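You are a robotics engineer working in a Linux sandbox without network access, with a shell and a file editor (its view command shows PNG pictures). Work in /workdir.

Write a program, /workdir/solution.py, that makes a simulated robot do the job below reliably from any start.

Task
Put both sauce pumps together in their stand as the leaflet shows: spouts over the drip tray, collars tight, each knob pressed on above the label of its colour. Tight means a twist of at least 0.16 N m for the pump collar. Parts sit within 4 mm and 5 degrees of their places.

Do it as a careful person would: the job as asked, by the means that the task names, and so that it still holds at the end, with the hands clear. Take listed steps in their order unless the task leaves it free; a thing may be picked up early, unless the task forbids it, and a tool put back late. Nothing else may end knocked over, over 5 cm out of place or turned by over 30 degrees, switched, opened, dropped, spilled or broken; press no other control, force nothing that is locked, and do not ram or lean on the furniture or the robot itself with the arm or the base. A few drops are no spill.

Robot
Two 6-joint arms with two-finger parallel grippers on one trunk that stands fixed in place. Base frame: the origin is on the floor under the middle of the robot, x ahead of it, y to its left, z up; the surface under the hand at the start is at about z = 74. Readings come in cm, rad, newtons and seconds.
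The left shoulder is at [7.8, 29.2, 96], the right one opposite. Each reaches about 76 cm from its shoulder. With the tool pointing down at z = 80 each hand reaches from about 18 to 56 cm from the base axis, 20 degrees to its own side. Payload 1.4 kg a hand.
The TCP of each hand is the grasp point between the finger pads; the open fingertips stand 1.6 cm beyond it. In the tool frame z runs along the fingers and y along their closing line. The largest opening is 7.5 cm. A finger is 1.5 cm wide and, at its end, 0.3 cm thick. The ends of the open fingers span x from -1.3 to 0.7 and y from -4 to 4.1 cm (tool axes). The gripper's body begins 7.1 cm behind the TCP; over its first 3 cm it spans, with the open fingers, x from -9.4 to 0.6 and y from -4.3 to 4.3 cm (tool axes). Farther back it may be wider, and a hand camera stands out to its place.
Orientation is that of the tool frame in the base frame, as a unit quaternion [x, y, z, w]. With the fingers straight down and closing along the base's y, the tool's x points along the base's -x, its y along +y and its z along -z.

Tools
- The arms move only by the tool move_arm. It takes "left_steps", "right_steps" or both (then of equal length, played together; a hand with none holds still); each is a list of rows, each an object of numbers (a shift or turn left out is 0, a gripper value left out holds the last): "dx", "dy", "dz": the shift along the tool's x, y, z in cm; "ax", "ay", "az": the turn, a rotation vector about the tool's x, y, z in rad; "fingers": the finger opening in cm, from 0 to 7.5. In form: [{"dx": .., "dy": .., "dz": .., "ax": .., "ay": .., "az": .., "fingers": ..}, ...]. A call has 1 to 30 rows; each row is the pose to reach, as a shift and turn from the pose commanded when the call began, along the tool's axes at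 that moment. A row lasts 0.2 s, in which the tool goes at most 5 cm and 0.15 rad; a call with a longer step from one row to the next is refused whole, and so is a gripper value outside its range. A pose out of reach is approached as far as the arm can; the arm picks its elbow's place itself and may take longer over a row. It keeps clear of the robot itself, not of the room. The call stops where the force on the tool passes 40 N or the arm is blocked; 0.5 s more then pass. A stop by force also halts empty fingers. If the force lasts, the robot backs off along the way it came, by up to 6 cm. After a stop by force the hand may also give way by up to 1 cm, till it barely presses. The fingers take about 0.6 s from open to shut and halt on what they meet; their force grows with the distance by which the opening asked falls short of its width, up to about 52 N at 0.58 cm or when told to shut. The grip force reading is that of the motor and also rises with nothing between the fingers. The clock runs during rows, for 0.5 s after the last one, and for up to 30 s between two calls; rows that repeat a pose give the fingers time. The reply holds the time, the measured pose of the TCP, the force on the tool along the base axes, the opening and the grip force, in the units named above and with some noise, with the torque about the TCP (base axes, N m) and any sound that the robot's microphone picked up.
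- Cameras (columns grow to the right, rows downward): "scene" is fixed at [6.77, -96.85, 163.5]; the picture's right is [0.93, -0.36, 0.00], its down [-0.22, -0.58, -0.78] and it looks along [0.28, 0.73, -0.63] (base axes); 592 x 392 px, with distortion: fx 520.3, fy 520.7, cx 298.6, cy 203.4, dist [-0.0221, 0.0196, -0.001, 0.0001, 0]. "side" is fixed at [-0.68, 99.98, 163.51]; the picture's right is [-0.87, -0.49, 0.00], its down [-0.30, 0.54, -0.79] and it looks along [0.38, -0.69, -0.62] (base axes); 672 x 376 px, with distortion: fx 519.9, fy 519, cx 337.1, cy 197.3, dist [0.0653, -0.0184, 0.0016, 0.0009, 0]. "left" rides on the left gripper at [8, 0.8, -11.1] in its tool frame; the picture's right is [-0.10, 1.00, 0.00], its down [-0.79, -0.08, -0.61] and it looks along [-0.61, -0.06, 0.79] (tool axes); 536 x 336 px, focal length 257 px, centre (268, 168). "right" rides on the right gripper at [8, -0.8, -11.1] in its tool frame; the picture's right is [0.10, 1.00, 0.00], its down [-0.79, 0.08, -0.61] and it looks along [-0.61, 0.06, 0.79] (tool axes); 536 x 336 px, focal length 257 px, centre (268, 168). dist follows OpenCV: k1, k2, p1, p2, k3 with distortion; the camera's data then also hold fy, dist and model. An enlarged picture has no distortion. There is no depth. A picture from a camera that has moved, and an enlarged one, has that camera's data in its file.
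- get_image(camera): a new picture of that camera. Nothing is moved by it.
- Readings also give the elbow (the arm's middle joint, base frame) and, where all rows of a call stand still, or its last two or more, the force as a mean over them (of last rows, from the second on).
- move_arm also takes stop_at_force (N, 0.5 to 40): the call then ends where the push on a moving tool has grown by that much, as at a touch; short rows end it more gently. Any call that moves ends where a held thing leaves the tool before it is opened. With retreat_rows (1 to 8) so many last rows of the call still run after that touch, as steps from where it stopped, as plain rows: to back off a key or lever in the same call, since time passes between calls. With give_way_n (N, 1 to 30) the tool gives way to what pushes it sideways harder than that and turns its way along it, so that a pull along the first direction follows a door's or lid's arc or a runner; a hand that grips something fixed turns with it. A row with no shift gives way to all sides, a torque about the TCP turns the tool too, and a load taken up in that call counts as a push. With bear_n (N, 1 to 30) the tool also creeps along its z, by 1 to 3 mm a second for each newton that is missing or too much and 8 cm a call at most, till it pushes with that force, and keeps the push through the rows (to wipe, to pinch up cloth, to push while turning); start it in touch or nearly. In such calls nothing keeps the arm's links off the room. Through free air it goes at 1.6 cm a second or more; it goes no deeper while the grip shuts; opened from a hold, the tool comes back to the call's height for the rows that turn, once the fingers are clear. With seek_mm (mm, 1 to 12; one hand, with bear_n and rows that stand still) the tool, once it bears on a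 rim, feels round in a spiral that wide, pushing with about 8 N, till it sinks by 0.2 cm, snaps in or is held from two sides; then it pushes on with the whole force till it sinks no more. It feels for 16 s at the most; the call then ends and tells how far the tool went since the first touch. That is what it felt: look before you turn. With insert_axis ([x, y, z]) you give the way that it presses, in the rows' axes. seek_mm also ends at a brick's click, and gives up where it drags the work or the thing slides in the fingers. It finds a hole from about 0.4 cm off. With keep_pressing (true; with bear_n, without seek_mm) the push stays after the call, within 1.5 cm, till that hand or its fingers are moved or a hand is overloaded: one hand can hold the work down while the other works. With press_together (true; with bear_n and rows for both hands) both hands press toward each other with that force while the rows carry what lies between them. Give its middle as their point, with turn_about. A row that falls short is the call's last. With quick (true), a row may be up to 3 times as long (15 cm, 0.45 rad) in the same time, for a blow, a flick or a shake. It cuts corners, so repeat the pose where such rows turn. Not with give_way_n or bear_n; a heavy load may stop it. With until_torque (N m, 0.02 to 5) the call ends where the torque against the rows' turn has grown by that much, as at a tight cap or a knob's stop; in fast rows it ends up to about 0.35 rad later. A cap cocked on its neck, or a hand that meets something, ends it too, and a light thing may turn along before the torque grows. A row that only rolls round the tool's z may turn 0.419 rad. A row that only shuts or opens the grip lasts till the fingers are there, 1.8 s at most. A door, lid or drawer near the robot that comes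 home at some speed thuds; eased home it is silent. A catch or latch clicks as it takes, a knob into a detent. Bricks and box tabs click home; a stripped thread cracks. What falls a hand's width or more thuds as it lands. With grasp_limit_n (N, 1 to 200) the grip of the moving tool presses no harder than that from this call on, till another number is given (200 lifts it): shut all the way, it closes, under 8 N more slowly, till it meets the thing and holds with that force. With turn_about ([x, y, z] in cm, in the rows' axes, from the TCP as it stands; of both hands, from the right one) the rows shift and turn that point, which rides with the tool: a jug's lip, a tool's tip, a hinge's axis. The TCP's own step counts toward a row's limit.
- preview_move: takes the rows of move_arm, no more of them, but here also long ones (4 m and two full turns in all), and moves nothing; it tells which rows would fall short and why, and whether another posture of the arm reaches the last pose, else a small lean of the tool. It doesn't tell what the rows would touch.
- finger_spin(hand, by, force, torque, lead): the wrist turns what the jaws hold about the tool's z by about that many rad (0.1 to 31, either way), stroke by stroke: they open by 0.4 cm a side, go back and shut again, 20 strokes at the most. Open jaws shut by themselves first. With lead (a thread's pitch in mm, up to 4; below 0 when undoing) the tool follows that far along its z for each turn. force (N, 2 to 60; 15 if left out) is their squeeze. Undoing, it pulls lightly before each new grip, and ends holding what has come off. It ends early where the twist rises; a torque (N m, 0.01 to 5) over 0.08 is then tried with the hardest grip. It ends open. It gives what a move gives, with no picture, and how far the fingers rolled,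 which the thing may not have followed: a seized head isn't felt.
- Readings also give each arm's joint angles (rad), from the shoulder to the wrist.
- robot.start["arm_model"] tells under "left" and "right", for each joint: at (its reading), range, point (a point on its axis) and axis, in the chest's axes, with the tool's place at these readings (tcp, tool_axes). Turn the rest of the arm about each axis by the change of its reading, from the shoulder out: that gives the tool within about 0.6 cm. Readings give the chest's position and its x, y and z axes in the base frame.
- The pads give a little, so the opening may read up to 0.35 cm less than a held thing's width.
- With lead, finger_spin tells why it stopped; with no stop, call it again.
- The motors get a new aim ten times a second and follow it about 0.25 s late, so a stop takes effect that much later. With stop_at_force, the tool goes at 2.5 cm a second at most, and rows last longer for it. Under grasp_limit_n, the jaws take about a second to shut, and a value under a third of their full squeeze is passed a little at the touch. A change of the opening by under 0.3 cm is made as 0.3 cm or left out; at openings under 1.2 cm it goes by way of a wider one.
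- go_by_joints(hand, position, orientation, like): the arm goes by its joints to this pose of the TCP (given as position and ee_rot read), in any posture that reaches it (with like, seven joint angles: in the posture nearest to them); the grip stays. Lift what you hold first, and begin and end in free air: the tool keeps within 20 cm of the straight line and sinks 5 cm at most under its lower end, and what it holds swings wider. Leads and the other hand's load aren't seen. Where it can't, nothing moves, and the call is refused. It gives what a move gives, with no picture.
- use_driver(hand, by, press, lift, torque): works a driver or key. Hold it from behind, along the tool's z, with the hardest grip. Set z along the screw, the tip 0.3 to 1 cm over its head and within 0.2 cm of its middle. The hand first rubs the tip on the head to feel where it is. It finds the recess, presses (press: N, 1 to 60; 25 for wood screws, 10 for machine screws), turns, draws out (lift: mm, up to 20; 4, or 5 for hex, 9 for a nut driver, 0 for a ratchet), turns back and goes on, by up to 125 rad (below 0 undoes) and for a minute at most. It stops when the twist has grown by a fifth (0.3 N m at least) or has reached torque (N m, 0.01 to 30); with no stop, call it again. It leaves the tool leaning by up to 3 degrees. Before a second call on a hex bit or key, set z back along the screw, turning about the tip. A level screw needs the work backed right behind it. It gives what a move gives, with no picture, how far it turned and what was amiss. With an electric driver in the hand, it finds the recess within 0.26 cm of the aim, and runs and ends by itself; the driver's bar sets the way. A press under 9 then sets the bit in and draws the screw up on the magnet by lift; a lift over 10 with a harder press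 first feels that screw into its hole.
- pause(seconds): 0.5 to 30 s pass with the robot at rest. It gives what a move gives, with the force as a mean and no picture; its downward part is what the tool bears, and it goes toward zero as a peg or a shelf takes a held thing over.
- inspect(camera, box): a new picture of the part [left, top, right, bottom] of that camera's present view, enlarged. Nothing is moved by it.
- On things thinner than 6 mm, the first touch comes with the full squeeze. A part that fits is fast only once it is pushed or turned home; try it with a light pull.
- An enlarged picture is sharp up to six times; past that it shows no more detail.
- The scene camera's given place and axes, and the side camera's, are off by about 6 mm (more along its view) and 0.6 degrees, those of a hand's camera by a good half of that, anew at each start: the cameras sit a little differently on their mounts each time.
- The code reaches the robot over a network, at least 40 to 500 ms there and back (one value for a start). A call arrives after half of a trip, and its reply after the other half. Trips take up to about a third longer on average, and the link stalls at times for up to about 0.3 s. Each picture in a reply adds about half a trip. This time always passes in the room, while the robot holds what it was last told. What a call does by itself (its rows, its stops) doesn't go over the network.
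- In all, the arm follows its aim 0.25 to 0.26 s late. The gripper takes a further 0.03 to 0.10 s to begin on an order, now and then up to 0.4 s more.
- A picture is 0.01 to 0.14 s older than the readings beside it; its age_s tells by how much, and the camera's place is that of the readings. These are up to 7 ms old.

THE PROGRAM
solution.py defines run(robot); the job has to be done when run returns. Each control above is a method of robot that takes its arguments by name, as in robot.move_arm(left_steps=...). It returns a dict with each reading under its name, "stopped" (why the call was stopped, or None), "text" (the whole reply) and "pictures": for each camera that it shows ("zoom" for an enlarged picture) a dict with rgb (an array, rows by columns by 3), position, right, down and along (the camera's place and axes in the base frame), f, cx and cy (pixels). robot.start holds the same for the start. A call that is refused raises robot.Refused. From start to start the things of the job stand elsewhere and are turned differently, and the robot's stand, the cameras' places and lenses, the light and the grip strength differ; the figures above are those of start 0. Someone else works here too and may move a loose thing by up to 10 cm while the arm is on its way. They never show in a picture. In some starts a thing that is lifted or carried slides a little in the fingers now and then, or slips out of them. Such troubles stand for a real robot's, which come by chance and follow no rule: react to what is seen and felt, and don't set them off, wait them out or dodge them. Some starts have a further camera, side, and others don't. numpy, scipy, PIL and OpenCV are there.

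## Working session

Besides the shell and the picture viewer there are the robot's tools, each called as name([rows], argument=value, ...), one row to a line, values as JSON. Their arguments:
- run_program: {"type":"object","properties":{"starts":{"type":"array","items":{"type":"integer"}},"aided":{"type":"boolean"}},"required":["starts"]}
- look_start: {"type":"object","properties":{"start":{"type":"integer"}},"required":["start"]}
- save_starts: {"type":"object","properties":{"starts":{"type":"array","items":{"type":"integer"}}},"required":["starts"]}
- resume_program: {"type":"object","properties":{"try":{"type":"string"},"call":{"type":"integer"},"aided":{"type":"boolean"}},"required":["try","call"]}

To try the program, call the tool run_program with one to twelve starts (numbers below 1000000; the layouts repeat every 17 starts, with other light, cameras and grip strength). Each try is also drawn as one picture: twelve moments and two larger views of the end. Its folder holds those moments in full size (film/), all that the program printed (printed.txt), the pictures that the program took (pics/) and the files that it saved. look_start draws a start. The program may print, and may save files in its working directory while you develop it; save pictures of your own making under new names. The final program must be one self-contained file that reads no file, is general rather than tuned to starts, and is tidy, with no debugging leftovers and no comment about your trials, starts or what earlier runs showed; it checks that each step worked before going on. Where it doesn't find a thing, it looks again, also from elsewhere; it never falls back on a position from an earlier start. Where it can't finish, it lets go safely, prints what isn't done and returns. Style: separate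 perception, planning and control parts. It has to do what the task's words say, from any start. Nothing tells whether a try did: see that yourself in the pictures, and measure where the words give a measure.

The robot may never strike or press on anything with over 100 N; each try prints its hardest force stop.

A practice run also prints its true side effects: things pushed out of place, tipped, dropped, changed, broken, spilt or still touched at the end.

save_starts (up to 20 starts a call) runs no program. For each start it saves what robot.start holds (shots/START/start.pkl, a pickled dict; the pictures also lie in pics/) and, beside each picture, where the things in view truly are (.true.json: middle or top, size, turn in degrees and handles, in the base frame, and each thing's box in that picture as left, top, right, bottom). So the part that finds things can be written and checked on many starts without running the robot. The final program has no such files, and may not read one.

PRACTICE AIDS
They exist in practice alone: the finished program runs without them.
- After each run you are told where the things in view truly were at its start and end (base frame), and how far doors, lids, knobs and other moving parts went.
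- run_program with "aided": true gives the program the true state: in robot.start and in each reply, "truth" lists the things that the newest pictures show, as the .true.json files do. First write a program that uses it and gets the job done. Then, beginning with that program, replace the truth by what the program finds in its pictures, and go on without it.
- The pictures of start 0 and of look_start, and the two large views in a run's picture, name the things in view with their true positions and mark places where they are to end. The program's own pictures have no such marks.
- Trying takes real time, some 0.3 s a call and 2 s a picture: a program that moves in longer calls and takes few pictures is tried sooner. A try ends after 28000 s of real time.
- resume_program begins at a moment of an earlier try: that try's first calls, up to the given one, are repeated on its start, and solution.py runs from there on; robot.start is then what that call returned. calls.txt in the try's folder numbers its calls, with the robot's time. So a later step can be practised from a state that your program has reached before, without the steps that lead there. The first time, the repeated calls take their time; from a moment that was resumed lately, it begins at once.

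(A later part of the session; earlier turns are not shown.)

```bash
cd /workdir && wc -l src/*.py && cat src/g_search.py
```

```text
   179 src/a_geometry.py
   205 src/b_shapes.py
   132 src/c_parts.py
   147 src/d_vision.py
   237 src/e_belief.py
   267 src/f_world.py
   339 src/g_search.py
   570 src/h_planning.py
   181 src/i_control.py
   504 src/j_skills.py
   213 src/k_job.py
  2974 total
from f_world import *  # build:drop

# ---------------------------------------------------------------- perception: finding things

STOCK = {"stand": 1, "rack": 1, "jar": 2, "tray": 1, "lid": 2, "knob": 2, "collar": 2, "barrel": 2, "plunger": 2}
WIDE = ("jar", "lid", "tray", "rack")


def chroma(rgb):
    logs = np.log(rgb + 8)
    return logs[..., ::2] - logs[..., 1:2]


def ring(radius, z, x=0.0, n=6):
    return [(x + radius * math.cos(a), radius * math.sin(a), z) for a in np.arange(n) * 2 * math.pi / n]


def lattice(xs, ys, z):
    return [(x, y, z) for x in xs for y in ys]


SPOTS = {
    "stand": {"light": lattice((0, -5, 5), (0, -5.3, 5.3, -9.5, 9.5), 5.5) + lattice((-11,), (-8, 0, 8), 1.1)},
    "rack": {"grey": lattice((0, -1.9, 1.9), (0, -5.5, 5.5, -10.4, 10.4), 3.3)},
    "jar": {"light": lattice((0, -5, 5), (0, -4, 4), 7.9) + lattice((-4.6, 4.6), (-3.6, 3.6), 2)},
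    "tray": {"dark": lattice((0, -2, 2), (0, -4.4, 4.4, -8.8, 8.8), 1.5)},
    "lid": {"dark": lattice((0, -5, 5), (0, -4, 4), 1.05), "light": [(-5.5, 0, 5.0), (-7.5, 0, 5.15)]},
    "knob": {"vivid": [(0, 0, 3)] + ring(1.3, 2.6)},
    "collar": {"grey": [(0, 0, 1.5)] + ring(1.7, 2.6) + ring(1.7, 0.6)},
    "barrel": {"dark": [(0, 0, 10.1)], "light": ring(1.4, 10.1, n=8)},
    "plunger": {"light": [(0, 0, z) for z in (9, 5, 7, 11, 13)]},
}
FALLEN_SPOTS = {**SPOTS, "barrel": {"other": [(0, 0, z) for z in (5, 1, 3, 7, 9.5)]}}


class Pattern:
    """How a thing in one rest pose shows from anywhere above: some edges, and some spots of known tone."""

    def __init__(self, kind, rest):
        shape = SHAPES[kind]
        self.kind, self.rest = kind, rest
        points, tangents = (np.vstack(part) for part in zip(*shape.creases))
        eyes = apply(inverse(rest), ring(120, 200, n=5))
        shown = np.flatnonzero(sum(~shape.hides(eye, points) for eye in eyes) >= 4)
        shown = shown[::1 + len(shown) // (90 if shape.period else 40)]
        edges = [(points[k], tangents[k], 0) for k in shown]
        for solid in shape.solids if shape.period == 0 else ():
            for s in (np.arange(0.5, solid.z1 - solid.z0, 1.0) if "s" in solid.lines else ()):
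                edges += [((0, 0, solid.z0 + s), UP, side * solid.low[4]) for side in (-1, 1)]
        points, tangents, self.offsets = (np.array(part, float) for part in zip(*edges))
        self.points, self.tangents = apply(rest, points), tangents @ rest[:3, :3].T
        self.spots = {tone: apply(rest, points) for tone, points in (FALLEN_SPOTS if tilt_of(rest) else SPOTS)[kind].items()}
        cloud = apply(rest, shape.surface(1.0))
        low, high = np.percentile(cloud[:, :2], 2, axis=0) - 1.3, np.percentile(cloud[:, :2], 98, axis=0) + 1.3
        around = section_ring(rect(low[0], high[0], low[1], high[1], 2.0), 0.2 * max(high - low))
        self.around = np.column_stack([around, np.full(len(around), 0.6 * cloud[:, 2].max())])[::1 + len(around) // 16]
        period = shape.period if abs(rest[2, 2]) > 0.99 else 2 * math.pi
        extent = np.hypot(*self.points[:, :2].T).max()
        self.step = 0.6 if period else 0.35
        self.yaws = np.linspace(0, period, 1 + int(period * extent / 0.9), endpoint=False)


class Sight:
    """A picture from a known place, with the tone of each pixel."""

    def __init__(self, world, camera, picture):
        self.world, self.camera, self.picture = world, camera, picture
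        self.arms = [Body(hand.shape, hand.T) for hand in world.hands.values()] + [hand.links() for hand in world.hands.values()]
        self.colour, light = chroma(picture.smooth), picture.smooth.mean(2)
        cells = world.ground.table_samples()
        u, v = self.pixels(cells[self.shown(cells, self.arms + world.things)]).T
        self.tones = None
        if len(u) > 40:
            samples = self.colour[v, u]
            crowd = (np.linalg.norm(samples[:, None] - samples[::5], axis=2) < 0.12).sum(1)
            usual = samples[np.argmax(crowd * np.minimum(np.linalg.norm(samples, axis=1), 0.35) ** 2)]
            ramp = lambda value, low, high: np.clip((value - low) / (high - low), 0, 1)
            table = ramp(np.linalg.norm(self.colour - usual, axis=2), *np.array([0.55, 0.35]) * max(np.linalg.norm(usual), 0.2))
            light = light / np.average(light[v, u], weights=table[v, u] + 1e-6)
            vivid = ramp(np.linalg.norm(self.colour, axis=2), 0.45, 0.8)
            self.tones = {"table": table, "other": 1 - table, "vivid": (1 - table) * vivid,
                          "grey": (1 - table) * ramp(light, 1.7, 1.3) * (1 - vivid),
                          "dark": (1 - 0.7 * table) * ramp(light, 1.15, 0.85) * (1 - vivid * (1 - table)),
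                          "light": (1 - table) * ramp(light, 0.7, 1.2) * (1 - vivid)}
            solid = cv2.erode((table > 0.5).astype(np.uint8), np.ones((7, 7)))
            self.hull = cv2.dilate(cv2.fillConvexPoly(solid, cv2.convexHull(cv2.findNonZero(solid)), 1), np.ones((25, 25)))

    def pixels(self, points):
        pixels = np.rint(self.picture.pixels(apply(inverse(self.camera.T), points)))
        return np.clip(pixels, 0, self.picture.size - 1).astype(int)

    def shown(self, points, blockers):
        local = apply(inverse(self.camera.T), points)
        shown = self.picture.inside(self.picture.pixels(local)) & (local[:, 2] > 2)
        for body in blockers:
            into = inverse(body.T)
            shown[shown] = ~body.shape.hides(apply(into, self.camera.position), apply(into, points[shown]))
        return shown

    def tone_at(self, tone, local):
        pixels = self.picture.pixels(local).astype(np.float32)
        return cv2.remap(self.tones[tone], pixels[..., 0], pixels[..., 1], cv2.INTER_NEAREST)

    def scores(self, pattern, places, yaw):
        """How well the pattern fits at each of the places, by its tones and then by its edges."""
        turn = self.camera.T[:3, :3].T @ rot((0, 0, yaw))
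        origins = apply(inverse(self.camera.T), places).astype(np.float32)[:, None]
        tones = [self.tone_at(tone, origins + (spots @ turn.T).astype(np.float32)).mean(1) for tone, spots in pattern.spots.items()]
        tone = np.average(tones, axis=0, weights=[len(spots) for spots in pattern.spots.values()])
        bare = self.tone_at("table", origins + (pattern.around @ turn.T).astype(np.float32)).mean(1)
        scores, likely = np.zeros(len(places)), np.argsort(-tone - 0.6 * bare)[:max(150, 6000 // len(pattern.yaws))]
        likely = likely[tone[likely] > 0.4]
        local, t = origins[likely] + pattern.points @ turn.T, pattern.tangents @ turn.T
        along = t[:, :2] - local[..., :2] * t[:, 2:] / local[..., 2:]
        normals = unit(along[..., ::-1] * [-1, 1])
        pixels = self.picture.pixels(local) + normals * (self.picture.f * pattern.offsets / local[..., 2])[..., None]
        if len(likely):
            spread = 2 if self.picture.f / np.median(local[..., 2]) < 11 else 4
            scores[likely] = self.picture.edge_score(pixels, normals, spread).mean(1) + 0.3 * tone[likely] + 0.15 * bare[likely]
        return scores

    def candidates(self, pattern, places, most):
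        """The likeliest poses of a thing at some of these places, with their scores."""
        u, v = self.pixels(places).T
        places = places[self.hull[v, u] > 0]
        tone, spots = next(iter(pattern.spots.items()))
        middles = places + [0, 0, spots[0][2]]
        u, v = self.pixels(middles).T
        likely = cv2.dilate(self.tones[tone], np.ones((5, 5)))[v, u] > 0.4
        places = places[likely][self.shown(middles[likely], self.arms)][:30000]
        if not len(places):
            return []
        scores = np.array([self.scores(pattern, places, yaw) for yaw in pattern.yaws])
        found = []
        for _ in range(6 * most):
            j, k = np.unravel_index(scores.argmax(), scores.shape)
            if len(found) == most or scores[j, k] < 0.4:
                break
            T = flat_pose(*places[k], pattern.yaws[j]) @ pattern.rest
            if not self.world.is_taken(SHAPES[pattern.kind], T):
                found.append((float(scores[j, k]), T))
            scores[:, np.linalg.norm(places - places[k], axis=1) < (3 if len(pattern.yaws) > 1 else 1.5)] = 0
        return found

    def shows_table_at(self, points):
        u, v = self.pixels(points[self.shown(points, [])]).T
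        return self.tones is not None and self.tones["table"][v, u].sum() > 0.7 * len(points)

    def colour_of(self, frame, points, blockers=()):
        """The summed chroma of the vivid ones among these points of frame."""
        points = apply(frame, points)
        u, v = self.pixels(points[self.shown(points, blockers)]).T
        return self.tones["vivid"][v, u] @ self.colour[v, u]


@functools.lru_cache(maxsize=None)
def patterns_of(kind):
    """The pattern of a thing that stands upright, then those of one that has fallen."""
    return [Pattern(kind, rest) for rest in [pose((0, 0, RACK_FLOOR if kind == "plunger" else 0)), *FALLEN.get(kind, ())]]


class Ground:
    """The table in cells: where it is bare, and how high unknown things on it may be."""

    CELL, CORNER, CELLS = 0.5, np.array([5.0, -80.0]), np.array([200, 320])
    LEVELS = np.array([0, 1.5, 3, 4.5, 6, 8, 11, 15, 20, 28])

    def __init__(self):
        index = np.indices(self.CELLS).reshape(2, -1).T
        self.points = np.column_stack([self.CORNER + (index + 0.5) * self.CELL, np.full(len(index), TABLE)])
        self.ceiling, self.covered = np.full(len(index), self.LEVELS[-1]), []
        self.bare, self.heights = np.zeros(self.CELLS, bool), np.zeros(self.CELLS, np.float32)

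    def table_samples(self):
        """Points at which the bare table has been seen or, at first, is to be expected."""
        seen = self.points[self.ceiling == 0]
        if len(seen) < 3000:
            return np.array(lattice(np.arange(32, 72, 1.5), np.arange(-40, 41, 1.5), TABLE))
        return seen[::1 + len(seen) // 2000]

    def places(self, step, on=(), reach=0.5):
        """Where a thing may rest: on the table, or on top of those of these things that are within its reach."""
        places = np.stack(np.meshgrid(np.arange(18, 92, step), np.arange(-62, 62, step), [TABLE]), -1).reshape(-1, 3)
        cells = lambda points: tuple(np.clip(((points[:, :2] - self.CORNER) / self.CELL).astype(int), 0, self.CELLS - 1).T)
        tops = np.full(self.CELLS, TABLE)
        for thing in on:
            points = apply(thing.T, thing.shape.surface(0.4))
            np.maximum.at(tops, cells(points), points[:, 2])
        places[:, 2] = cv2.dilate(tops, np.ones((1 + 2 * int(reach / self.CELL),) * 2))[cells(places)]
        return places[places[:, 2] > TABLE + 0.8] if on else places

    def carve(self, sight):
        """Where the table shows, the line of sight to it is free."""
        eye, table = sight.camera.position, cv2.erode(sight.tones["table"], np.ones((3, 3)))
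        for level in self.LEVELS[:-1]:
            index = np.flatnonzero((self.ceiling > level) & (unit(eye - self.points - level * UP)[:, 2] > 0.42))
            index = index[sight.shown(self.points[index] + level * UP, [] if level else sight.arms)]
            u, v = sight.pixels(self.points[index] + level * UP).T
            self.ceiling[index[table[v, u] > 0.6]] = level
            if level == 0:
                self.covered.append((eye, index[sight.tones["table"][v, u] < 0.3]))

    def explain(self, things):
        """What covers the table and is none of these things is an obstacle."""
        grid = lambda flags: flags.reshape(self.CELLS).astype(np.uint8)
        kernel = lambda n: cv2.getStructuringElement(cv2.MORPH_ELLIPSE, (n, n))
        bare = cv2.morphologyEx(grid(self.ceiling == 0), cv2.MORPH_OPEN, kernel(5))
        top = cv2.fillConvexPoly(bare.copy(), cv2.convexHull(cv2.findNonZero(bare)), 1).ravel() > 0
        strange = np.zeros(len(self.points), bool)
        for k, (eye, index) in enumerate(self.covered):
            index, hidden = index[top[index] & (self.ceiling[index] > 0)], np.zeros(len(self.points), bool)
            for thing in things:
                into = inverse(thing.T)
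                hidden[index] |= thing.shape.hides(apply(into, eye), apply(into, self.points[index]))
            index = index[cv2.dilate(grid(hidden), kernel(7)).ravel()[index] == 0]
            self.covered[k], strange[index] = (eye, index), True
        strange = cv2.morphologyEx(grid(strange), cv2.MORPH_OPEN, kernel(5))
        self.heights = (strange * (TABLE + self.ceiling.reshape(self.CELLS))).astype(np.float32)
        self.bare = cv2.morphologyEx(grid(top) & (strange == 0), cv2.MORPH_OPEN, kernel(5)) > 0


class Finder:
    """Searches pictures for the things that the world still lacks, and reads the labels."""

    def __init__(self, world):
        self.world, self.labels = world, {1: np.zeros(2), -1: np.zeros(2)}
        self.strays, self.merits, world.ground = {}, {}, Ground()

    def missing(self):
        return [kind for kind, count in STOCK.items() if len(self.world.of_kind(kind)) < count]

    def unseen(self):
        """The kinds of which a thing has never been found."""
        known = [thing.kind for thing in (*self.world.things, *self.strays)]
        return [kind for kind, count in STOCK.items() if known.count(kind) < count]

    def labels_read(self):
        return min(map(np.linalg.norm, self.labels.values())) > 8 and unit(self.labels[1]) @ unit(self.labels[-1]) < 0.85

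    def sight(self, camera, points=None):
        box = camera.frame(points)
        if box is None:
            return None
        picture = self.world.picture(camera, box)
        if self.world.things:
            self.world.fit({camera: picture}, self.world.things)
        sight = Sight(self.world, camera, picture)
        return sight if sight.tones else None

    def survey(self, camera, points=None):
        sight = self.sight(camera, points)
        if sight is None:
            return
        for stray in list(self.strays):
            self.trace(sight, stray)
        for kind in self.unseen():
            pattern = patterns_of(kind)[0]
            for score, T in sight.candidates(pattern, self.world.ground.places(pattern.step), STOCK[kind] + 1):
                if score > 0.64 and kind in self.unseen():
                    self.confirm(sight, kind, T)
        self.read_labels(sight)
        self.world.ground.carve(sight)

    def confirm(self, sight, kind, T):
        """Try an upright candidate on an enlarged picture, and keep it if it holds."""
        world, camera, shape = self.world, sight.camera, SHAPES[kind]
        if world.is_taken(shape, T):
            return
        saved = world.belief.save()
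        thing = world.add(kind, shifted(T, world.floor_at(T[:3, 3]) * UP), [3, 3, 0.02, 0.002, 0.002, 0.08 * bool(shape.period)])
        rough, fine = world.fit({camera: sight.picture}, [thing], 5.0).get(thing, 0), 0
        if rough > 0.5 and not world.is_taken(shape, thing.T, thing):
            views = world.views(thing.points(), [camera])
            fine = world.fit(views, [thing], 8.0).get(thing, 0) * min(1.0, world.share_in_sight(thing, views) / 0.4)
        self.verdict(kind, thing, 0.0, rough, fine)  # build:drop
        if fine > 0.6:
            thing.colour = unit(sight.colour_of(thing.T, SPOTS["knob"]["vivid"])) if kind == "knob" else None
            self.keep_better(thing, fine)
        else:
            world.remove(thing, saved)

    def keep_better(self, thing, merit):
        """Of two wide things that were found at one place, only one can be true."""
        self.merits[thing] = merit
        for other in self.world.of_kind(*WIDE) if thing.kind in WIDE else ():
            if other is not thing and gap(other.T, thing.T)[0] < 4.5:
                return self.world.remove(min(thing, other, key=lambda found: self.merits.get(found, 1)))

    def lose(self, thing, *guesses):
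        """Forget where a thing is, but for some guesses; from now on it is looked for in any pose."""
        thing.hand_to(None)
        self.strays[thing] = [*guesses, thing.T]
        self.world.remove(thing)

    def stray_poses(self, sight, stray):
        """Where the picture suggests that a stray thing is, best first."""
        ground, last = self.world.ground, stray.position
        reach, found = 0.8 * np.abs(stray.shape.surface(1.0)[:, 1]).max(), []
        for pattern in patterns_of(stray.kind):
            layers = [ground.places(pattern.step)] + [ground.places(pattern.step, self.world.things, r) for r in (0.5, reach)]
            found += sight.candidates(pattern, layers[0], 2) + sight.candidates(pattern, np.vstack(layers[1:]), 2)
        ranked = [(score - 0.003 * np.linalg.norm((T[:3, 3] - last)[:2]), T) for score, T in found]
        return [(score, T) for score, T in sorted(ranked, key=lambda pair: -pair[0])[:5] if score > 0.5]

    def trace(self, sight, stray):
        """Try the likely poses of a stray thing from all cameras, and keep the best if it holds."""
        world, shape = self.world, stray.shape
        guesses, self.strays[stray] = self.strays[stray], []
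        poses = [(1.0, T) for T in guesses] + self.stray_poses(sight, stray)
        saved, pictures, best = world.belief.save(), [], (0.62, None, None)
        for score, T in poses:
            thing = world.add(stray.kind, T, [0.02, 0.02, 0.02, 0.002, 0.002, 0.002])
            views = next((views for at, views in pictures if gap(at, T)[0] < 0.3 * shape.radius + 1), None)
            if views is None:
                views = world.views(np.vstack([thing.points() + shift for shift in (-1.5, 1.5)]))
                pictures.append((T, views))
            loosen = lambda scale: thing.jolt(pose(apply(T, shape.middle)), [0.5 + 0.1 * scale] * 2 + [0.2 * scale - 0.15]
                                              + [0.03 * scale - 0.025] * 2 + [0.1])
            support = world.refit(views, [thing], loosen, 0.75).get(thing, 0)
            merit = support * min(1.0, world.share_in_sight(thing, views) / (0.5 if score < 1 else 0.1))
            merit *= thing.points()[:, 2].min() > TABLE - 0.6 and not world.is_taken(shape, thing.T, thing)
            self.verdict(stray.kind, thing, score, support, merit)  # build:drop
            best = max(best, (merit, thing.T, views), key=lambda option: option[0])
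            world.remove(thing, saved)
        if best[1] is not None:
            thing = world.add(stray.kind, best[1], [0.3, 0.3, 0.15, 0.02, 0.02, 0.02])
            world.fit(best[2], [thing], 4.0)
            thing.colour = stray.colour
            del self.strays[stray]

    def verdict(self, *what):  # build:drop
        pass  # build:drop

    def read_labels(self, sight):
        for stand in self.world.of_kind("stand"):
            for side in self.labels:
                heights = np.linspace(*LABEL_Z, 6)[1:-1]
                spots = [(STAND_FRONT - 0.1, side * BAY_Y + y, z) for y in np.linspace(-3.5, 3.5, 12) for z in heights]
                self.labels[side] += sight.colour_of(stand.T, spots, self.world.things + sight.arms)
```

```bash
cd /workdir && cat src/e_belief.py && cat src/f_world.py
```

```text
from d_vision import *  # build:drop

# ---------------------------------------------------------------- perception: the joint estimate


def twist_about(origin, axes=np.eye(3)):
    """From a shift and a turn about origin (along axes) to a twist about the base frame's origin."""
    lever = cross(origin, axes.T).T
    return np.block([[axes, lever], [np.zeros((3, 3)), axes]])


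def nudged(T, change):
    return pose(T[:3, 3] + change[:3], rot(change[3:]) @ T[:3, :3])


class Belief:
    """One Gaussian over all that is uncertain: things, cameras and the arms' hidden errors.

    A member has a value and a method nudge(change); its error has a slot in the covariance.
    """

    def __init__(self):
        self.slots, self.cov = {}, np.zeros((0, 0))
        self.random = np.random.default_rng(0)

    def add(self, member, sigmas):
        n, m = len(self.cov), len(sigmas)
        self.slots[member] = slice(n, n + m)
        self.cov = np.pad(self.cov, (0, m))
        self.loosen(member, sigmas)

    def drop(self, member):
        slot = self.slots.pop(member)
        size = slot.stop - slot.start
        self.cov = np.delete(np.delete(self.cov, slot, 0), slot, 1)
        self.slots = {m: s if s.start < slot.start else slice(s.start - size, s.stop - size) for m, s in self.slots.items()}

    def loosen(self, member, sigmas):
        slot = self.slots[member]
        self.cov[slot, slot] += np.diag(np.square(sigmas))

    def redefine(self, member, matrix):
        """The member's error becomes matrix times the present errors."""
        slot = self.slots[member]
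        rows = matrix @ self.cov
        self.cov[slot, :], self.cov[:, slot] = rows, rows.T
        self.cov[slot, slot] = rows @ matrix.T

    def spread_over(self, member, block):
        matrix = np.zeros((len(block), len(self.cov)))
        matrix[:, self.slots[member]] = block
        return matrix

    def save(self):
        return {member: member.value.copy() for member in self.slots}, self.cov.copy()

    def restore(self, saved, change=None):
        values, cov = saved
        self.cov = cov.copy()
        for member, slot in self.slots.items():
            member.value = values[member].copy()
            if change is not None and change[slot].any():
                member.nudge(change[slot])

    def measure(self, matrix, residual, sigmas):
        """Take in that matrix times the errors was found to be residual."""
        gain = np.linalg.solve(matrix @ self.cov @ matrix.T + np.diag(np.square(sigmas)), matrix @ self.cov).T
        self.restore(self.save(), gain @ residual)
        self.cov -= gain @ matrix @ self.cov
        self.cov = (self.cov + self.cov.T) / 2


class Placed:
    """Something with an uncertain pose, in the base frame or in that of a carrier."""

    def __init__(self, belief, T, sigmas, carrier=None):
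        self.belief, self.value, self.carrier = belief, T.copy(), carrier
        belief.add(self, sigmas)

    @property
    def T(self):
        return self.value if self.carrier is None else self.carrier.T @ self.value

    @property
    def position(self):
        return self.T[:3, 3]

    def nudge(self, change):
        self.value = nudged(self.value, change)

    def twist(self):
        """How the errors in the belief move it."""
        if self.carrier is None:
            return self.belief.spread_over(self, twist_about(self.position))
        return self.carrier.twist() + self.belief.spread_over(self, twist_about(self.position, self.carrier.T[:3, :3]))

    def jolt(self, frame, sigmas):
        """It may have shifted along, and turned about, the axes of frame."""
        slot, axes = self.belief.slots[self], np.eye(3) if self.carrier is None else self.carrier.T[:3, :3]
        root = np.linalg.solve(twist_about(self.position, axes), twist_about(frame[:3, 3], frame[:3, :3])) * sigmas
        self.belief.cov[slot, slot] += root @ root.T

    def motion_in(self, other, frame):
        """How the errors move it against another member (None: the room), along and about the axes of frame."""
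        twist = self.twist() if other is None else self.twist() - other.twist()
        return np.linalg.solve(twist_about(frame[:3, 3], frame[:3, :3]), twist)

    def doubt(self, other, frame):  # build:drop
        motion = self.motion_in(other, frame)  # build:drop
        return np.sqrt(np.maximum(((motion @ self.belief.cov) * motion).sum(1), 0))  # build:drop

    def hand_to(self, carrier):
        """Let it ride with another carrier (None: the room) from where it is now."""
        T, twist = self.T, self.twist()
        frame = np.eye(4) if carrier is None else carrier.T
        if carrier is not None:
            twist = twist - carrier.twist()
        self.value, self.carrier = inverse(frame) @ T, carrier
        self.belief.redefine(self, np.linalg.solve(twist_about(T[:3, 3], frame[:3, :3]), twist))


class Alignment:
    """Fits the belief to the edges of some things in several views (a picture for each camera) at once."""

    MODEL_ERROR = 0.025
    SPREADS = (16, 8, 4, 2, 1)

    def __init__(self, belief, views, things, blockers):
        self.belief, self.views, self.blockers = belief, views, blockers
        self.things = list(things)
        self.prior = belief.save()
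        self.change = np.zeros(len(belief.cov))
        self.trace()
        self.met, self.support, self.surprise, self.score = {}, {}, 0.0, 0.0

    def trace(self):
        around = [(b, b.shape, b.T) for b in self.blockers]
        traced = {(camera, t): Outline(picture, camera.T, t.shape, t.T, [(s, T) for b, s, T in around if b is not t])
                  for camera, picture in self.views.items() for t in self.things}
        self.outlines = {key: outline for key, outline in traced.items() if len(outline) >= 6}

    def move_to(self, change):
        self.change = change
        self.belief.restore(self.prior, change)
        for (camera, thing), outline in self.outlines.items():
            outline.project(inverse(camera.T) @ thing.T)

    def samples(self, root):
        """For each view: its picture, and some edge points with their normals and their motion along root."""
        for camera, picture in self.views.items():
            parts = [(o.pixels, o.normals, o.motion(camera.T) @ ((thing.twist() - camera.twist()) @ root))
                     for (seen_by, thing), o in self.outlines.items() if seen_by is camera]
            if parts:
                pixels, normals, motion = map(np.concatenate, zip(*parts))
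                chosen = np.sort(self.belief.random.permutation(len(pixels))[:220 if len(self.views) == 1 else 130])
                yield picture, pixels[chosen], normals[chosen], motion[chosen].reshape(-1, root.shape[1])

    def search(self, widest):
        """Try many poses within the prior, from coarse to fine, and move to the best."""
        values, vectors = np.linalg.eigh(self.prior[1])
        root = vectors[:, values > 1e-12] * np.sqrt(values[values > 1e-12])
        samples = list(self.samples(root))
        motion = np.vstack([sample[-1] for sample in samples])
        squares, modes = np.linalg.eigh(2 * motion.T @ motion / len(motion))
        count = min(8, int((squares > 0.5).sum()))
        if count == 0:
            return 0.0
        sizes, modes = np.sqrt(squares[::-1][:count]), modes.T[::-1][:count]
        here = modes @ np.linalg.lstsq(root, self.change, rcond=None)[0]
        best, width = np.zeros((1, count)), np.minimum(1.5, widest / sizes)
        for spread in [s for s in self.SPREADS if s <= max(1, min(widest, sizes[0]) / 2)] + [1]:
            tries = best[self.belief.random.integers(len(best), size=900)]
            tries = np.vstack([best, tries + width * self.belief.random.normal(size=tries.shape)])
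            score = -0.25 * ((tries + here) ** 2).sum(1)
            for picture, pixels, normals, motion in samples:
                moved = pixels + (tries @ (modes @ motion.T)).reshape(len(tries), -1, 2)
                score += 40 * min(1.0, len(pixels) / 120) ** 0.5 * picture.edge_score(moved, normals, spread).mean(1)
            best = self.distinct(tries[np.argsort(-score)[:80]], sizes / spread)
            width = np.minimum(0.7, 0.6 * spread / sizes)
        self.move_to(self.change + root @ modes.T @ best[0])
        return float(np.linalg.norm(best[0] * sizes))

    @staticmethod
    def distinct(ranked, scale, most=6):
        kept = [ranked[0]]
        for candidate in ranked[1:]:
            if len(kept) < most and np.linalg.norm((np.array(kept) - candidate) * scale, axis=1).min() > 1.0:
                kept.append(candidate)
        return np.array(kept)

    def step(self, reach):
        """One robust Gauss-Newton step towards the nearest edges."""
        n = len(self.change)
        information, pull = np.zeros((n, n)), np.zeros(n)
        for (camera, thing), outline in self.outlines.items():
            offset, strength, doubt = outline.match(reach)
            scale, twist = outline.picture.f / outline.local[:, 2], thing.twist() - camera.twist()
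            tolerance = np.maximum(0.7 * reach, 1.5 * self.MODEL_ERROR * scale)
            trust = strength / (1 + (offset / tolerance) ** 2) ** 2
            company = np.bincount(outline.runs, trust)[outline.runs]
            weight = trust / (0.3 + company * (0.04 + doubt ** 2 + (self.MODEL_ERROR * scale) ** 2))
            rows = np.einsum("ni,nij->nj", outline.normals, outline.motion(camera.T))
            information += twist.T @ ((rows.T * weight) @ rows) @ twist
            pull += twist.T @ (rows.T @ (weight * offset))
            self.met[camera, thing] = float(outline.met(offset, strength).mean())
        cov = self.prior[1]
        blend_in = np.linalg.inv(np.eye(n) + information @ cov)
        dual = blend_in @ (pull + information @ self.change)
        self.move_to(cov @ dual)
        self.surprise = math.sqrt(max(0.0, dual @ self.change))
        self.posterior = (cov @ blend_in + blend_in.T @ cov) / 2

    def share_met(self, things):
        """What share of these things' edges the pictures bear out."""
        keys = [key for key in self.met if key[1] in things]
        return float(np.average([self.met[key] for key in keys], weights=[len(self.outlines[key]) ** 0.7 for key in keys]))

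    def run(self, widest=200.0):
        for _ in range(2):
            moved = self.search(widest) if self.outlines else 0
            if moved > 3:
                self.trace()
            if moved < 10:
                break
            widest = 0.25 * moved + 2
        if self.outlines:
            for reach in (3.0, 2.0, 1.5, 1.2, 1.2):
                self.step(reach)
            self.support = {thing: self.share_met([thing]) for _, thing in self.met}
            self.score = self.share_met(self.things)
        return self

    def accept(self):
        self.belief.cov = self.posterior

    def reject(self):
        self.belief.restore(self.prior)
from c_parts import *  # build:drop
from e_belief import *  # build:drop

# ---------------------------------------------------------------- perception: the world

HANDS = {"left": 1, "right": -1}
OPEN = 7.5


class Hand:
    """Where a hand truly is, from its readings and the arm's hidden errors.

    The errors are: the place of the base, and for each joint an offset, a sag under load, a gain and some play.
    """

    PLAY = np.array([0.001, 0.0013, 0.0013, 0.001, 0.001, 0.001])
    SIGMAS = np.concatenate([[0.9, 0.6, 0.2, 0.006, 0.01, 0.005], [0.008, 0.008, 0.008, 0.04, 0.035, 0.055],
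                             [0, 0.0007, 0.0007, 0.01, 0.01, 0.01], [0.003] * 6, PLAY])

    def __init__(self, belief, name, start):
        self.belief, self.name, self.side = belief, name, HANDS[name]
        self.kinematics = Kinematics(start["arm_model"][name], start["chest position"], start["chest axes"])
        self.value, self.q, self.opening = np.zeros(30), None, OPEN
        belief.add(self, self.SIGMAS)
        self.read(start)

    def read(self, reply):
        q = np.array(reply[self.name + "_joint angles"], float)[Kinematics.MOVING]
        if self.q is not None:
            kept = np.concatenate([np.ones(24), np.exp(-np.abs(q - self.q) / 0.03)])
            self.value = self.value * kept
            self.belief.redefine(self, self.belief.spread_over(self, np.diag(kept)))
            self.belief.loosen(self, self.SIGMAS * np.sqrt(1.00001 - kept ** 2))
        self.q, self.opening, self.known = q, float(reply[self.name + "_opening"]), None
        self.nominal = self.kinematics.forward(q)
        self.rounding = pose(self.nominal[:3, :3].T @ (reply[self.name + "_position"] - self.nominal[:3, 3]))
        self.terms = self.error_terms(q)

    def error_terms(self, q):
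        return np.array([np.ones(6), self.kinematics.load(q), q - self.kinematics.at, np.ones(6)])

    def base(self):
        at = pose(self.kinematics.base)
        return nudged(at, self.value[:6]) @ inverse(at)

    def true_joints(self, q, terms):
        return q + (self.value[6:].reshape(4, 6) * terms).sum(0)

    def pose_at(self, q):
        return self.base() @ self.kinematics.forward(self.true_joints(q, self.error_terms(q)))

    def joints_for(self, T):
        """The readings at which the hand truly has this pose; None if it is too far."""
        true = self.kinematics.inverse(inverse(self.base()) @ T)
        return None if true is None else 2 * true - self.true_joints(true, self.error_terms(true))

    def rough_joints(self, T):
        """As joints_for, but quicker, for planning."""
        true = self.kinematics.inverse(inverse(self.base()) @ T)
        return None if true is None else true - self.value[6:12]

    def solved(self):
        if self.known is None or not np.array_equal(self.known[0], self.value):
            q, base = self.true_joints(self.q, self.terms), self.base()
            points, axes, T = self.kinematics.joints_in_space(q)
            points, axes = apply(base, points), axes @ base[:3, :3].T
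            self.known = self.value.copy(), base @ T @ self.rounding, np.vstack([cross(points, axes).T, axes.T]), points
        return self.known[1:]

    @property
    def T(self):
        return self.solved()[0]

    @property
    def shape(self):
        return hand_shape(round(self.opening, 1), self.side, 0.12)

    def nudge(self, change):
        self.value = self.value + change

    def twist(self):
        joints = self.solved()[1]
        return self.belief.spread_over(self, np.hstack([twist_about(self.kinematics.base)] + [joints * t for t in self.terms]))

    def links(self):
        """The arm, roughly, in the base frame."""
        T, _, p = self.solved()
        wrist, lens = apply(T, self.kinematics.wrist_in_tool), apply(T, LENS + [0.6, 0.8 * self.side, -1.6])
        return Body(Shape([rod(p[0], p[1] + UP, 5, ""), rod(p[1], p[2], 4.5, ""), rod(p[2] + 3 * UP, p[3], 5, ""),
                           rod(p[3], wrist, 4.2, ""), rod(wrist, 2.2 * p[4] - 1.2 * wrist, 3.6, ""),
                           rod(lens, lens + UP, 1.2, "")]), np.eye(4))


class Body:
    def __init__(self, shape, T):
        self.shape, self.T = shape, T


class Thing(Placed):
    def __init__(self, belief, kind, T, sigmas):
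        super().__init__(belief, T, sigmas)
        self.kind, self.shape, self.colour = kind, SHAPES[kind], None

    def points(self):
        return apply(self.T, self.shape.surface(2.0))

    def shows_yaw(self):
        return self.shape.period > 0 or abs(self.T[2, 2]) < 0.99


class Camera(Placed):
    def __init__(self, belief, name, data, hand=None):
        picture = Picture(data)
        self.name, self.f, self.centre, self.size = name, picture.f, picture.centre, picture.size
        if hand is None:
            super().__init__(belief, picture.stated, [0.7] * 3 + [0.009] * 3)
        else:
            self.mount = inverse(hand.nominal @ hand.rounding) @ picture.stated
            super().__init__(belief, self.mount, [0.2] * 3 + [0.005] * 3, hand)
            self.jolt(self.T, [0.15, 0.15, 0.5, 0, 0, 0])

    def frame(self, points=None, most=6.0):
        """The box of the picture that holds these points, or None if they are out of view."""
        if points is None:
            return [0.0, 0.0, *map(float, self.size)]
        local = apply(inverse(self.T), points)
        local = local[local[:, 2] > 2]
        pixels = self.centre + 0.5 + self.f * local[:, :2] / local[:, 2:]
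        if np.all((pixels > 0) & (pixels < self.size), axis=1).sum() < 0.25 * len(points):
            return None
        low, high = np.maximum(pixels.min(0), 0), np.minimum(pixels.max(0), self.size)
        half = self.size / 2 * np.clip((1.1 * (high - low) / self.size).max(), 1 / most, 1)
        middle = np.clip((low + high) / 2, half, self.size - half)
        return [float(v) for v in np.clip(np.concatenate([middle - half, middle + half]), 0, np.tile(self.size, 2))]


class World:
    """All that is known of the scene, kept up to date by fitting it to pictures."""

    def __init__(self, robot):
        self.robot, self.belief = robot, Belief()
        self.hands = {name: Hand(self.belief, name, robot.start) for name in HANDS}
        self.cameras = {name: Camera(self.belief, name, data, self.hands.get(name))
                        for name, data in robot.start["pictures"].items()}
        self.things, self.ground = [], None

    def read(self, reply):
        for hand in self.hands.values():
            hand.read(reply)

    def add(self, kind, T, sigmas):
        self.things.append(Thing(self.belief, kind, T, sigmas))
        return self.things[-1]

    def remove(self, thing, saved=None):
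        """Forget a thing; with saved, go back to the belief from before it was added."""
        self.things.remove(thing)
        self.belief.drop(thing)
        if saved is not None:
            self.belief.restore(saved)

    def floor_at(self, point):
        """How high above the table a loose thing stands at this point."""
        inside = [section_distance(STAND_PLAN, apply(inverse(stand.T), point)[:2]) < 0 for stand in self.of_kind("stand")]
        return STAND_FLOOR if any(inside) else 0.0

    def of_kind(self, *kinds):
        return [thing for thing in self.things if thing.kind in kinds]

    def is_taken(self, shape, T, besides=None):
        """Whether a thing at T would be inside one that is known."""
        points = apply(T, shape.surface(1.5))
        near = [t for t in self.things if t is not besides and gap(t.T, T)[0] < 2 * (t.shape.radius + shape.radius)]
        return any(t.shape is shape and gap(t.T, T)[0] < 2
                   or np.mean(t.shape.distance(apply(inverse(t.T), points)) < -0.05) > 0.12 for t in near)

    def blockers(self):
        return self.things + list(self.hands.values()) + [hand.links() for hand in self.hands.values()]

    def outlines(self, thing, T, views):
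        """What these views would show of the thing, were it at T."""
        blockers = [(body.shape, body.T) for body in self.blockers() if body is not thing]
        outlines = [Outline(picture, camera.T, thing.shape, T, blockers) for camera, picture in views.items()]
        return [outline for outline in outlines if len(outline)]

    def share_in_sight(self, thing, views):
        """How much of the thing's outline the best of these views has clear of other things."""
        return max((len(outline) / outline.unblocked for outline in self.outlines(thing, thing.T, views)), default=0)

    def tell_apart(self, views, thing):
        """Move a fitted thing to that one of its look-alike places which the views bear out best; returns whether it moved."""
        def evidence(shift):
            outlines = self.outlines(thing, thing.T @ pose(shift), views)
            return sum((outline.met(*outline.match(1.5)[:2]) - 0.45).sum() / len(outline) ** 0.3 for outline in outlines)
        best = max([(0, 0, 0), *thing.shape.alike], key=evidence) if thing.shape.alike else (0, 0, 0)
        thing.value = thing.value @ pose(best)
        return any(best)

    def picture(self, camera, box):
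        picture = Picture(self.robot.inspect(camera=camera.name, box=box)["pictures"]["zoom"])
        hand = camera.carrier
        if hand is not None:
            hand.rounding, hand.known = inverse(hand.nominal) @ picture.stated @ inverse(camera.mount), None
        return picture

    def views(self, points, cameras=None):
        """Close pictures of these points, from each camera that has them in view."""
        boxes = {camera: camera.frame(points) for camera in cameras or self.cameras.values()}
        return {camera: self.picture(camera, box) for camera, box in boxes.items() if box is not None}

    def align(self, views, things, widest=200.0):
        alignment = Alignment(self.belief, views, things, self.blockers()).run(widest)
        good = alignment.score > 0.3 and alignment.surprise < 6 + len(views)
        self.note(alignment, good)  # build:drop
        if good:
            alignment.accept()
        else:
            alignment.reject()
            alignment.score, alignment.support = 0.0, dict.fromkeys(alignment.support, 0.0)
        return alignment

    def fit(self, views, things, widest=200.0):
        """Fit the belief to the views; returns, for each thing in sight, how well its edges were met."""
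        return self.align(views, things, widest).support

    def refit(self, views, things, loosen, enough=0.68):
        """Fit things that may have moved; loosen(scale) widens the belief by so many times what is usual.

        A wider guess doubts the arms too, and counts only where it explains the views clearly better.
        """
        before, outcomes = self.belief.save(), []
        for k, scale in enumerate((1, 3, 8)):
            self.belief.restore(before)
            loosen(scale)
            for hand in self.hands.values():
                self.belief.loosen(hand, (scale - 1) * np.concatenate([0.02 * Hand.SIGMAS[:24], 0.5 * Hand.PLAY]))
            alignment = self.align(views, things)
            outcomes.append((alignment.score - 0.05 * k, self.belief.save(), alignment.support))
            if min(alignment.support.values(), default=1) > enough:
                break
        _, after, support = max(outcomes, key=lambda outcome: outcome[0])
        self.belief.restore(after)
        return support

    def note(self, alignment, good):  # build:drop
        pass  # build:drop

    def find_fingers(self, hand):
        """Fit the hand's camera to its own open fingers."""
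        views = self.views(apply(hand.T, [(0, y, z) for y in (-6, 6) for z in (-3.5, 3.5)]), [self.cameras[hand.name]])
        alignment = Alignment(self.belief, views, [Rider(finger_edges(hand.opening), hand)], []).run()
        self.note(alignment, alignment.score > 0.6)  # build:drop
        if alignment.score > 0.6:
            alignment.accept()
        else:
            alignment.reject()


class Rider:
    """A shape that is fixed to a hand."""

    def __init__(self, shape, hand):
        self.shape, self.hand, self.twist = shape, hand, hand.twist

    @property
    def T(self):
        return self.hand.T
```

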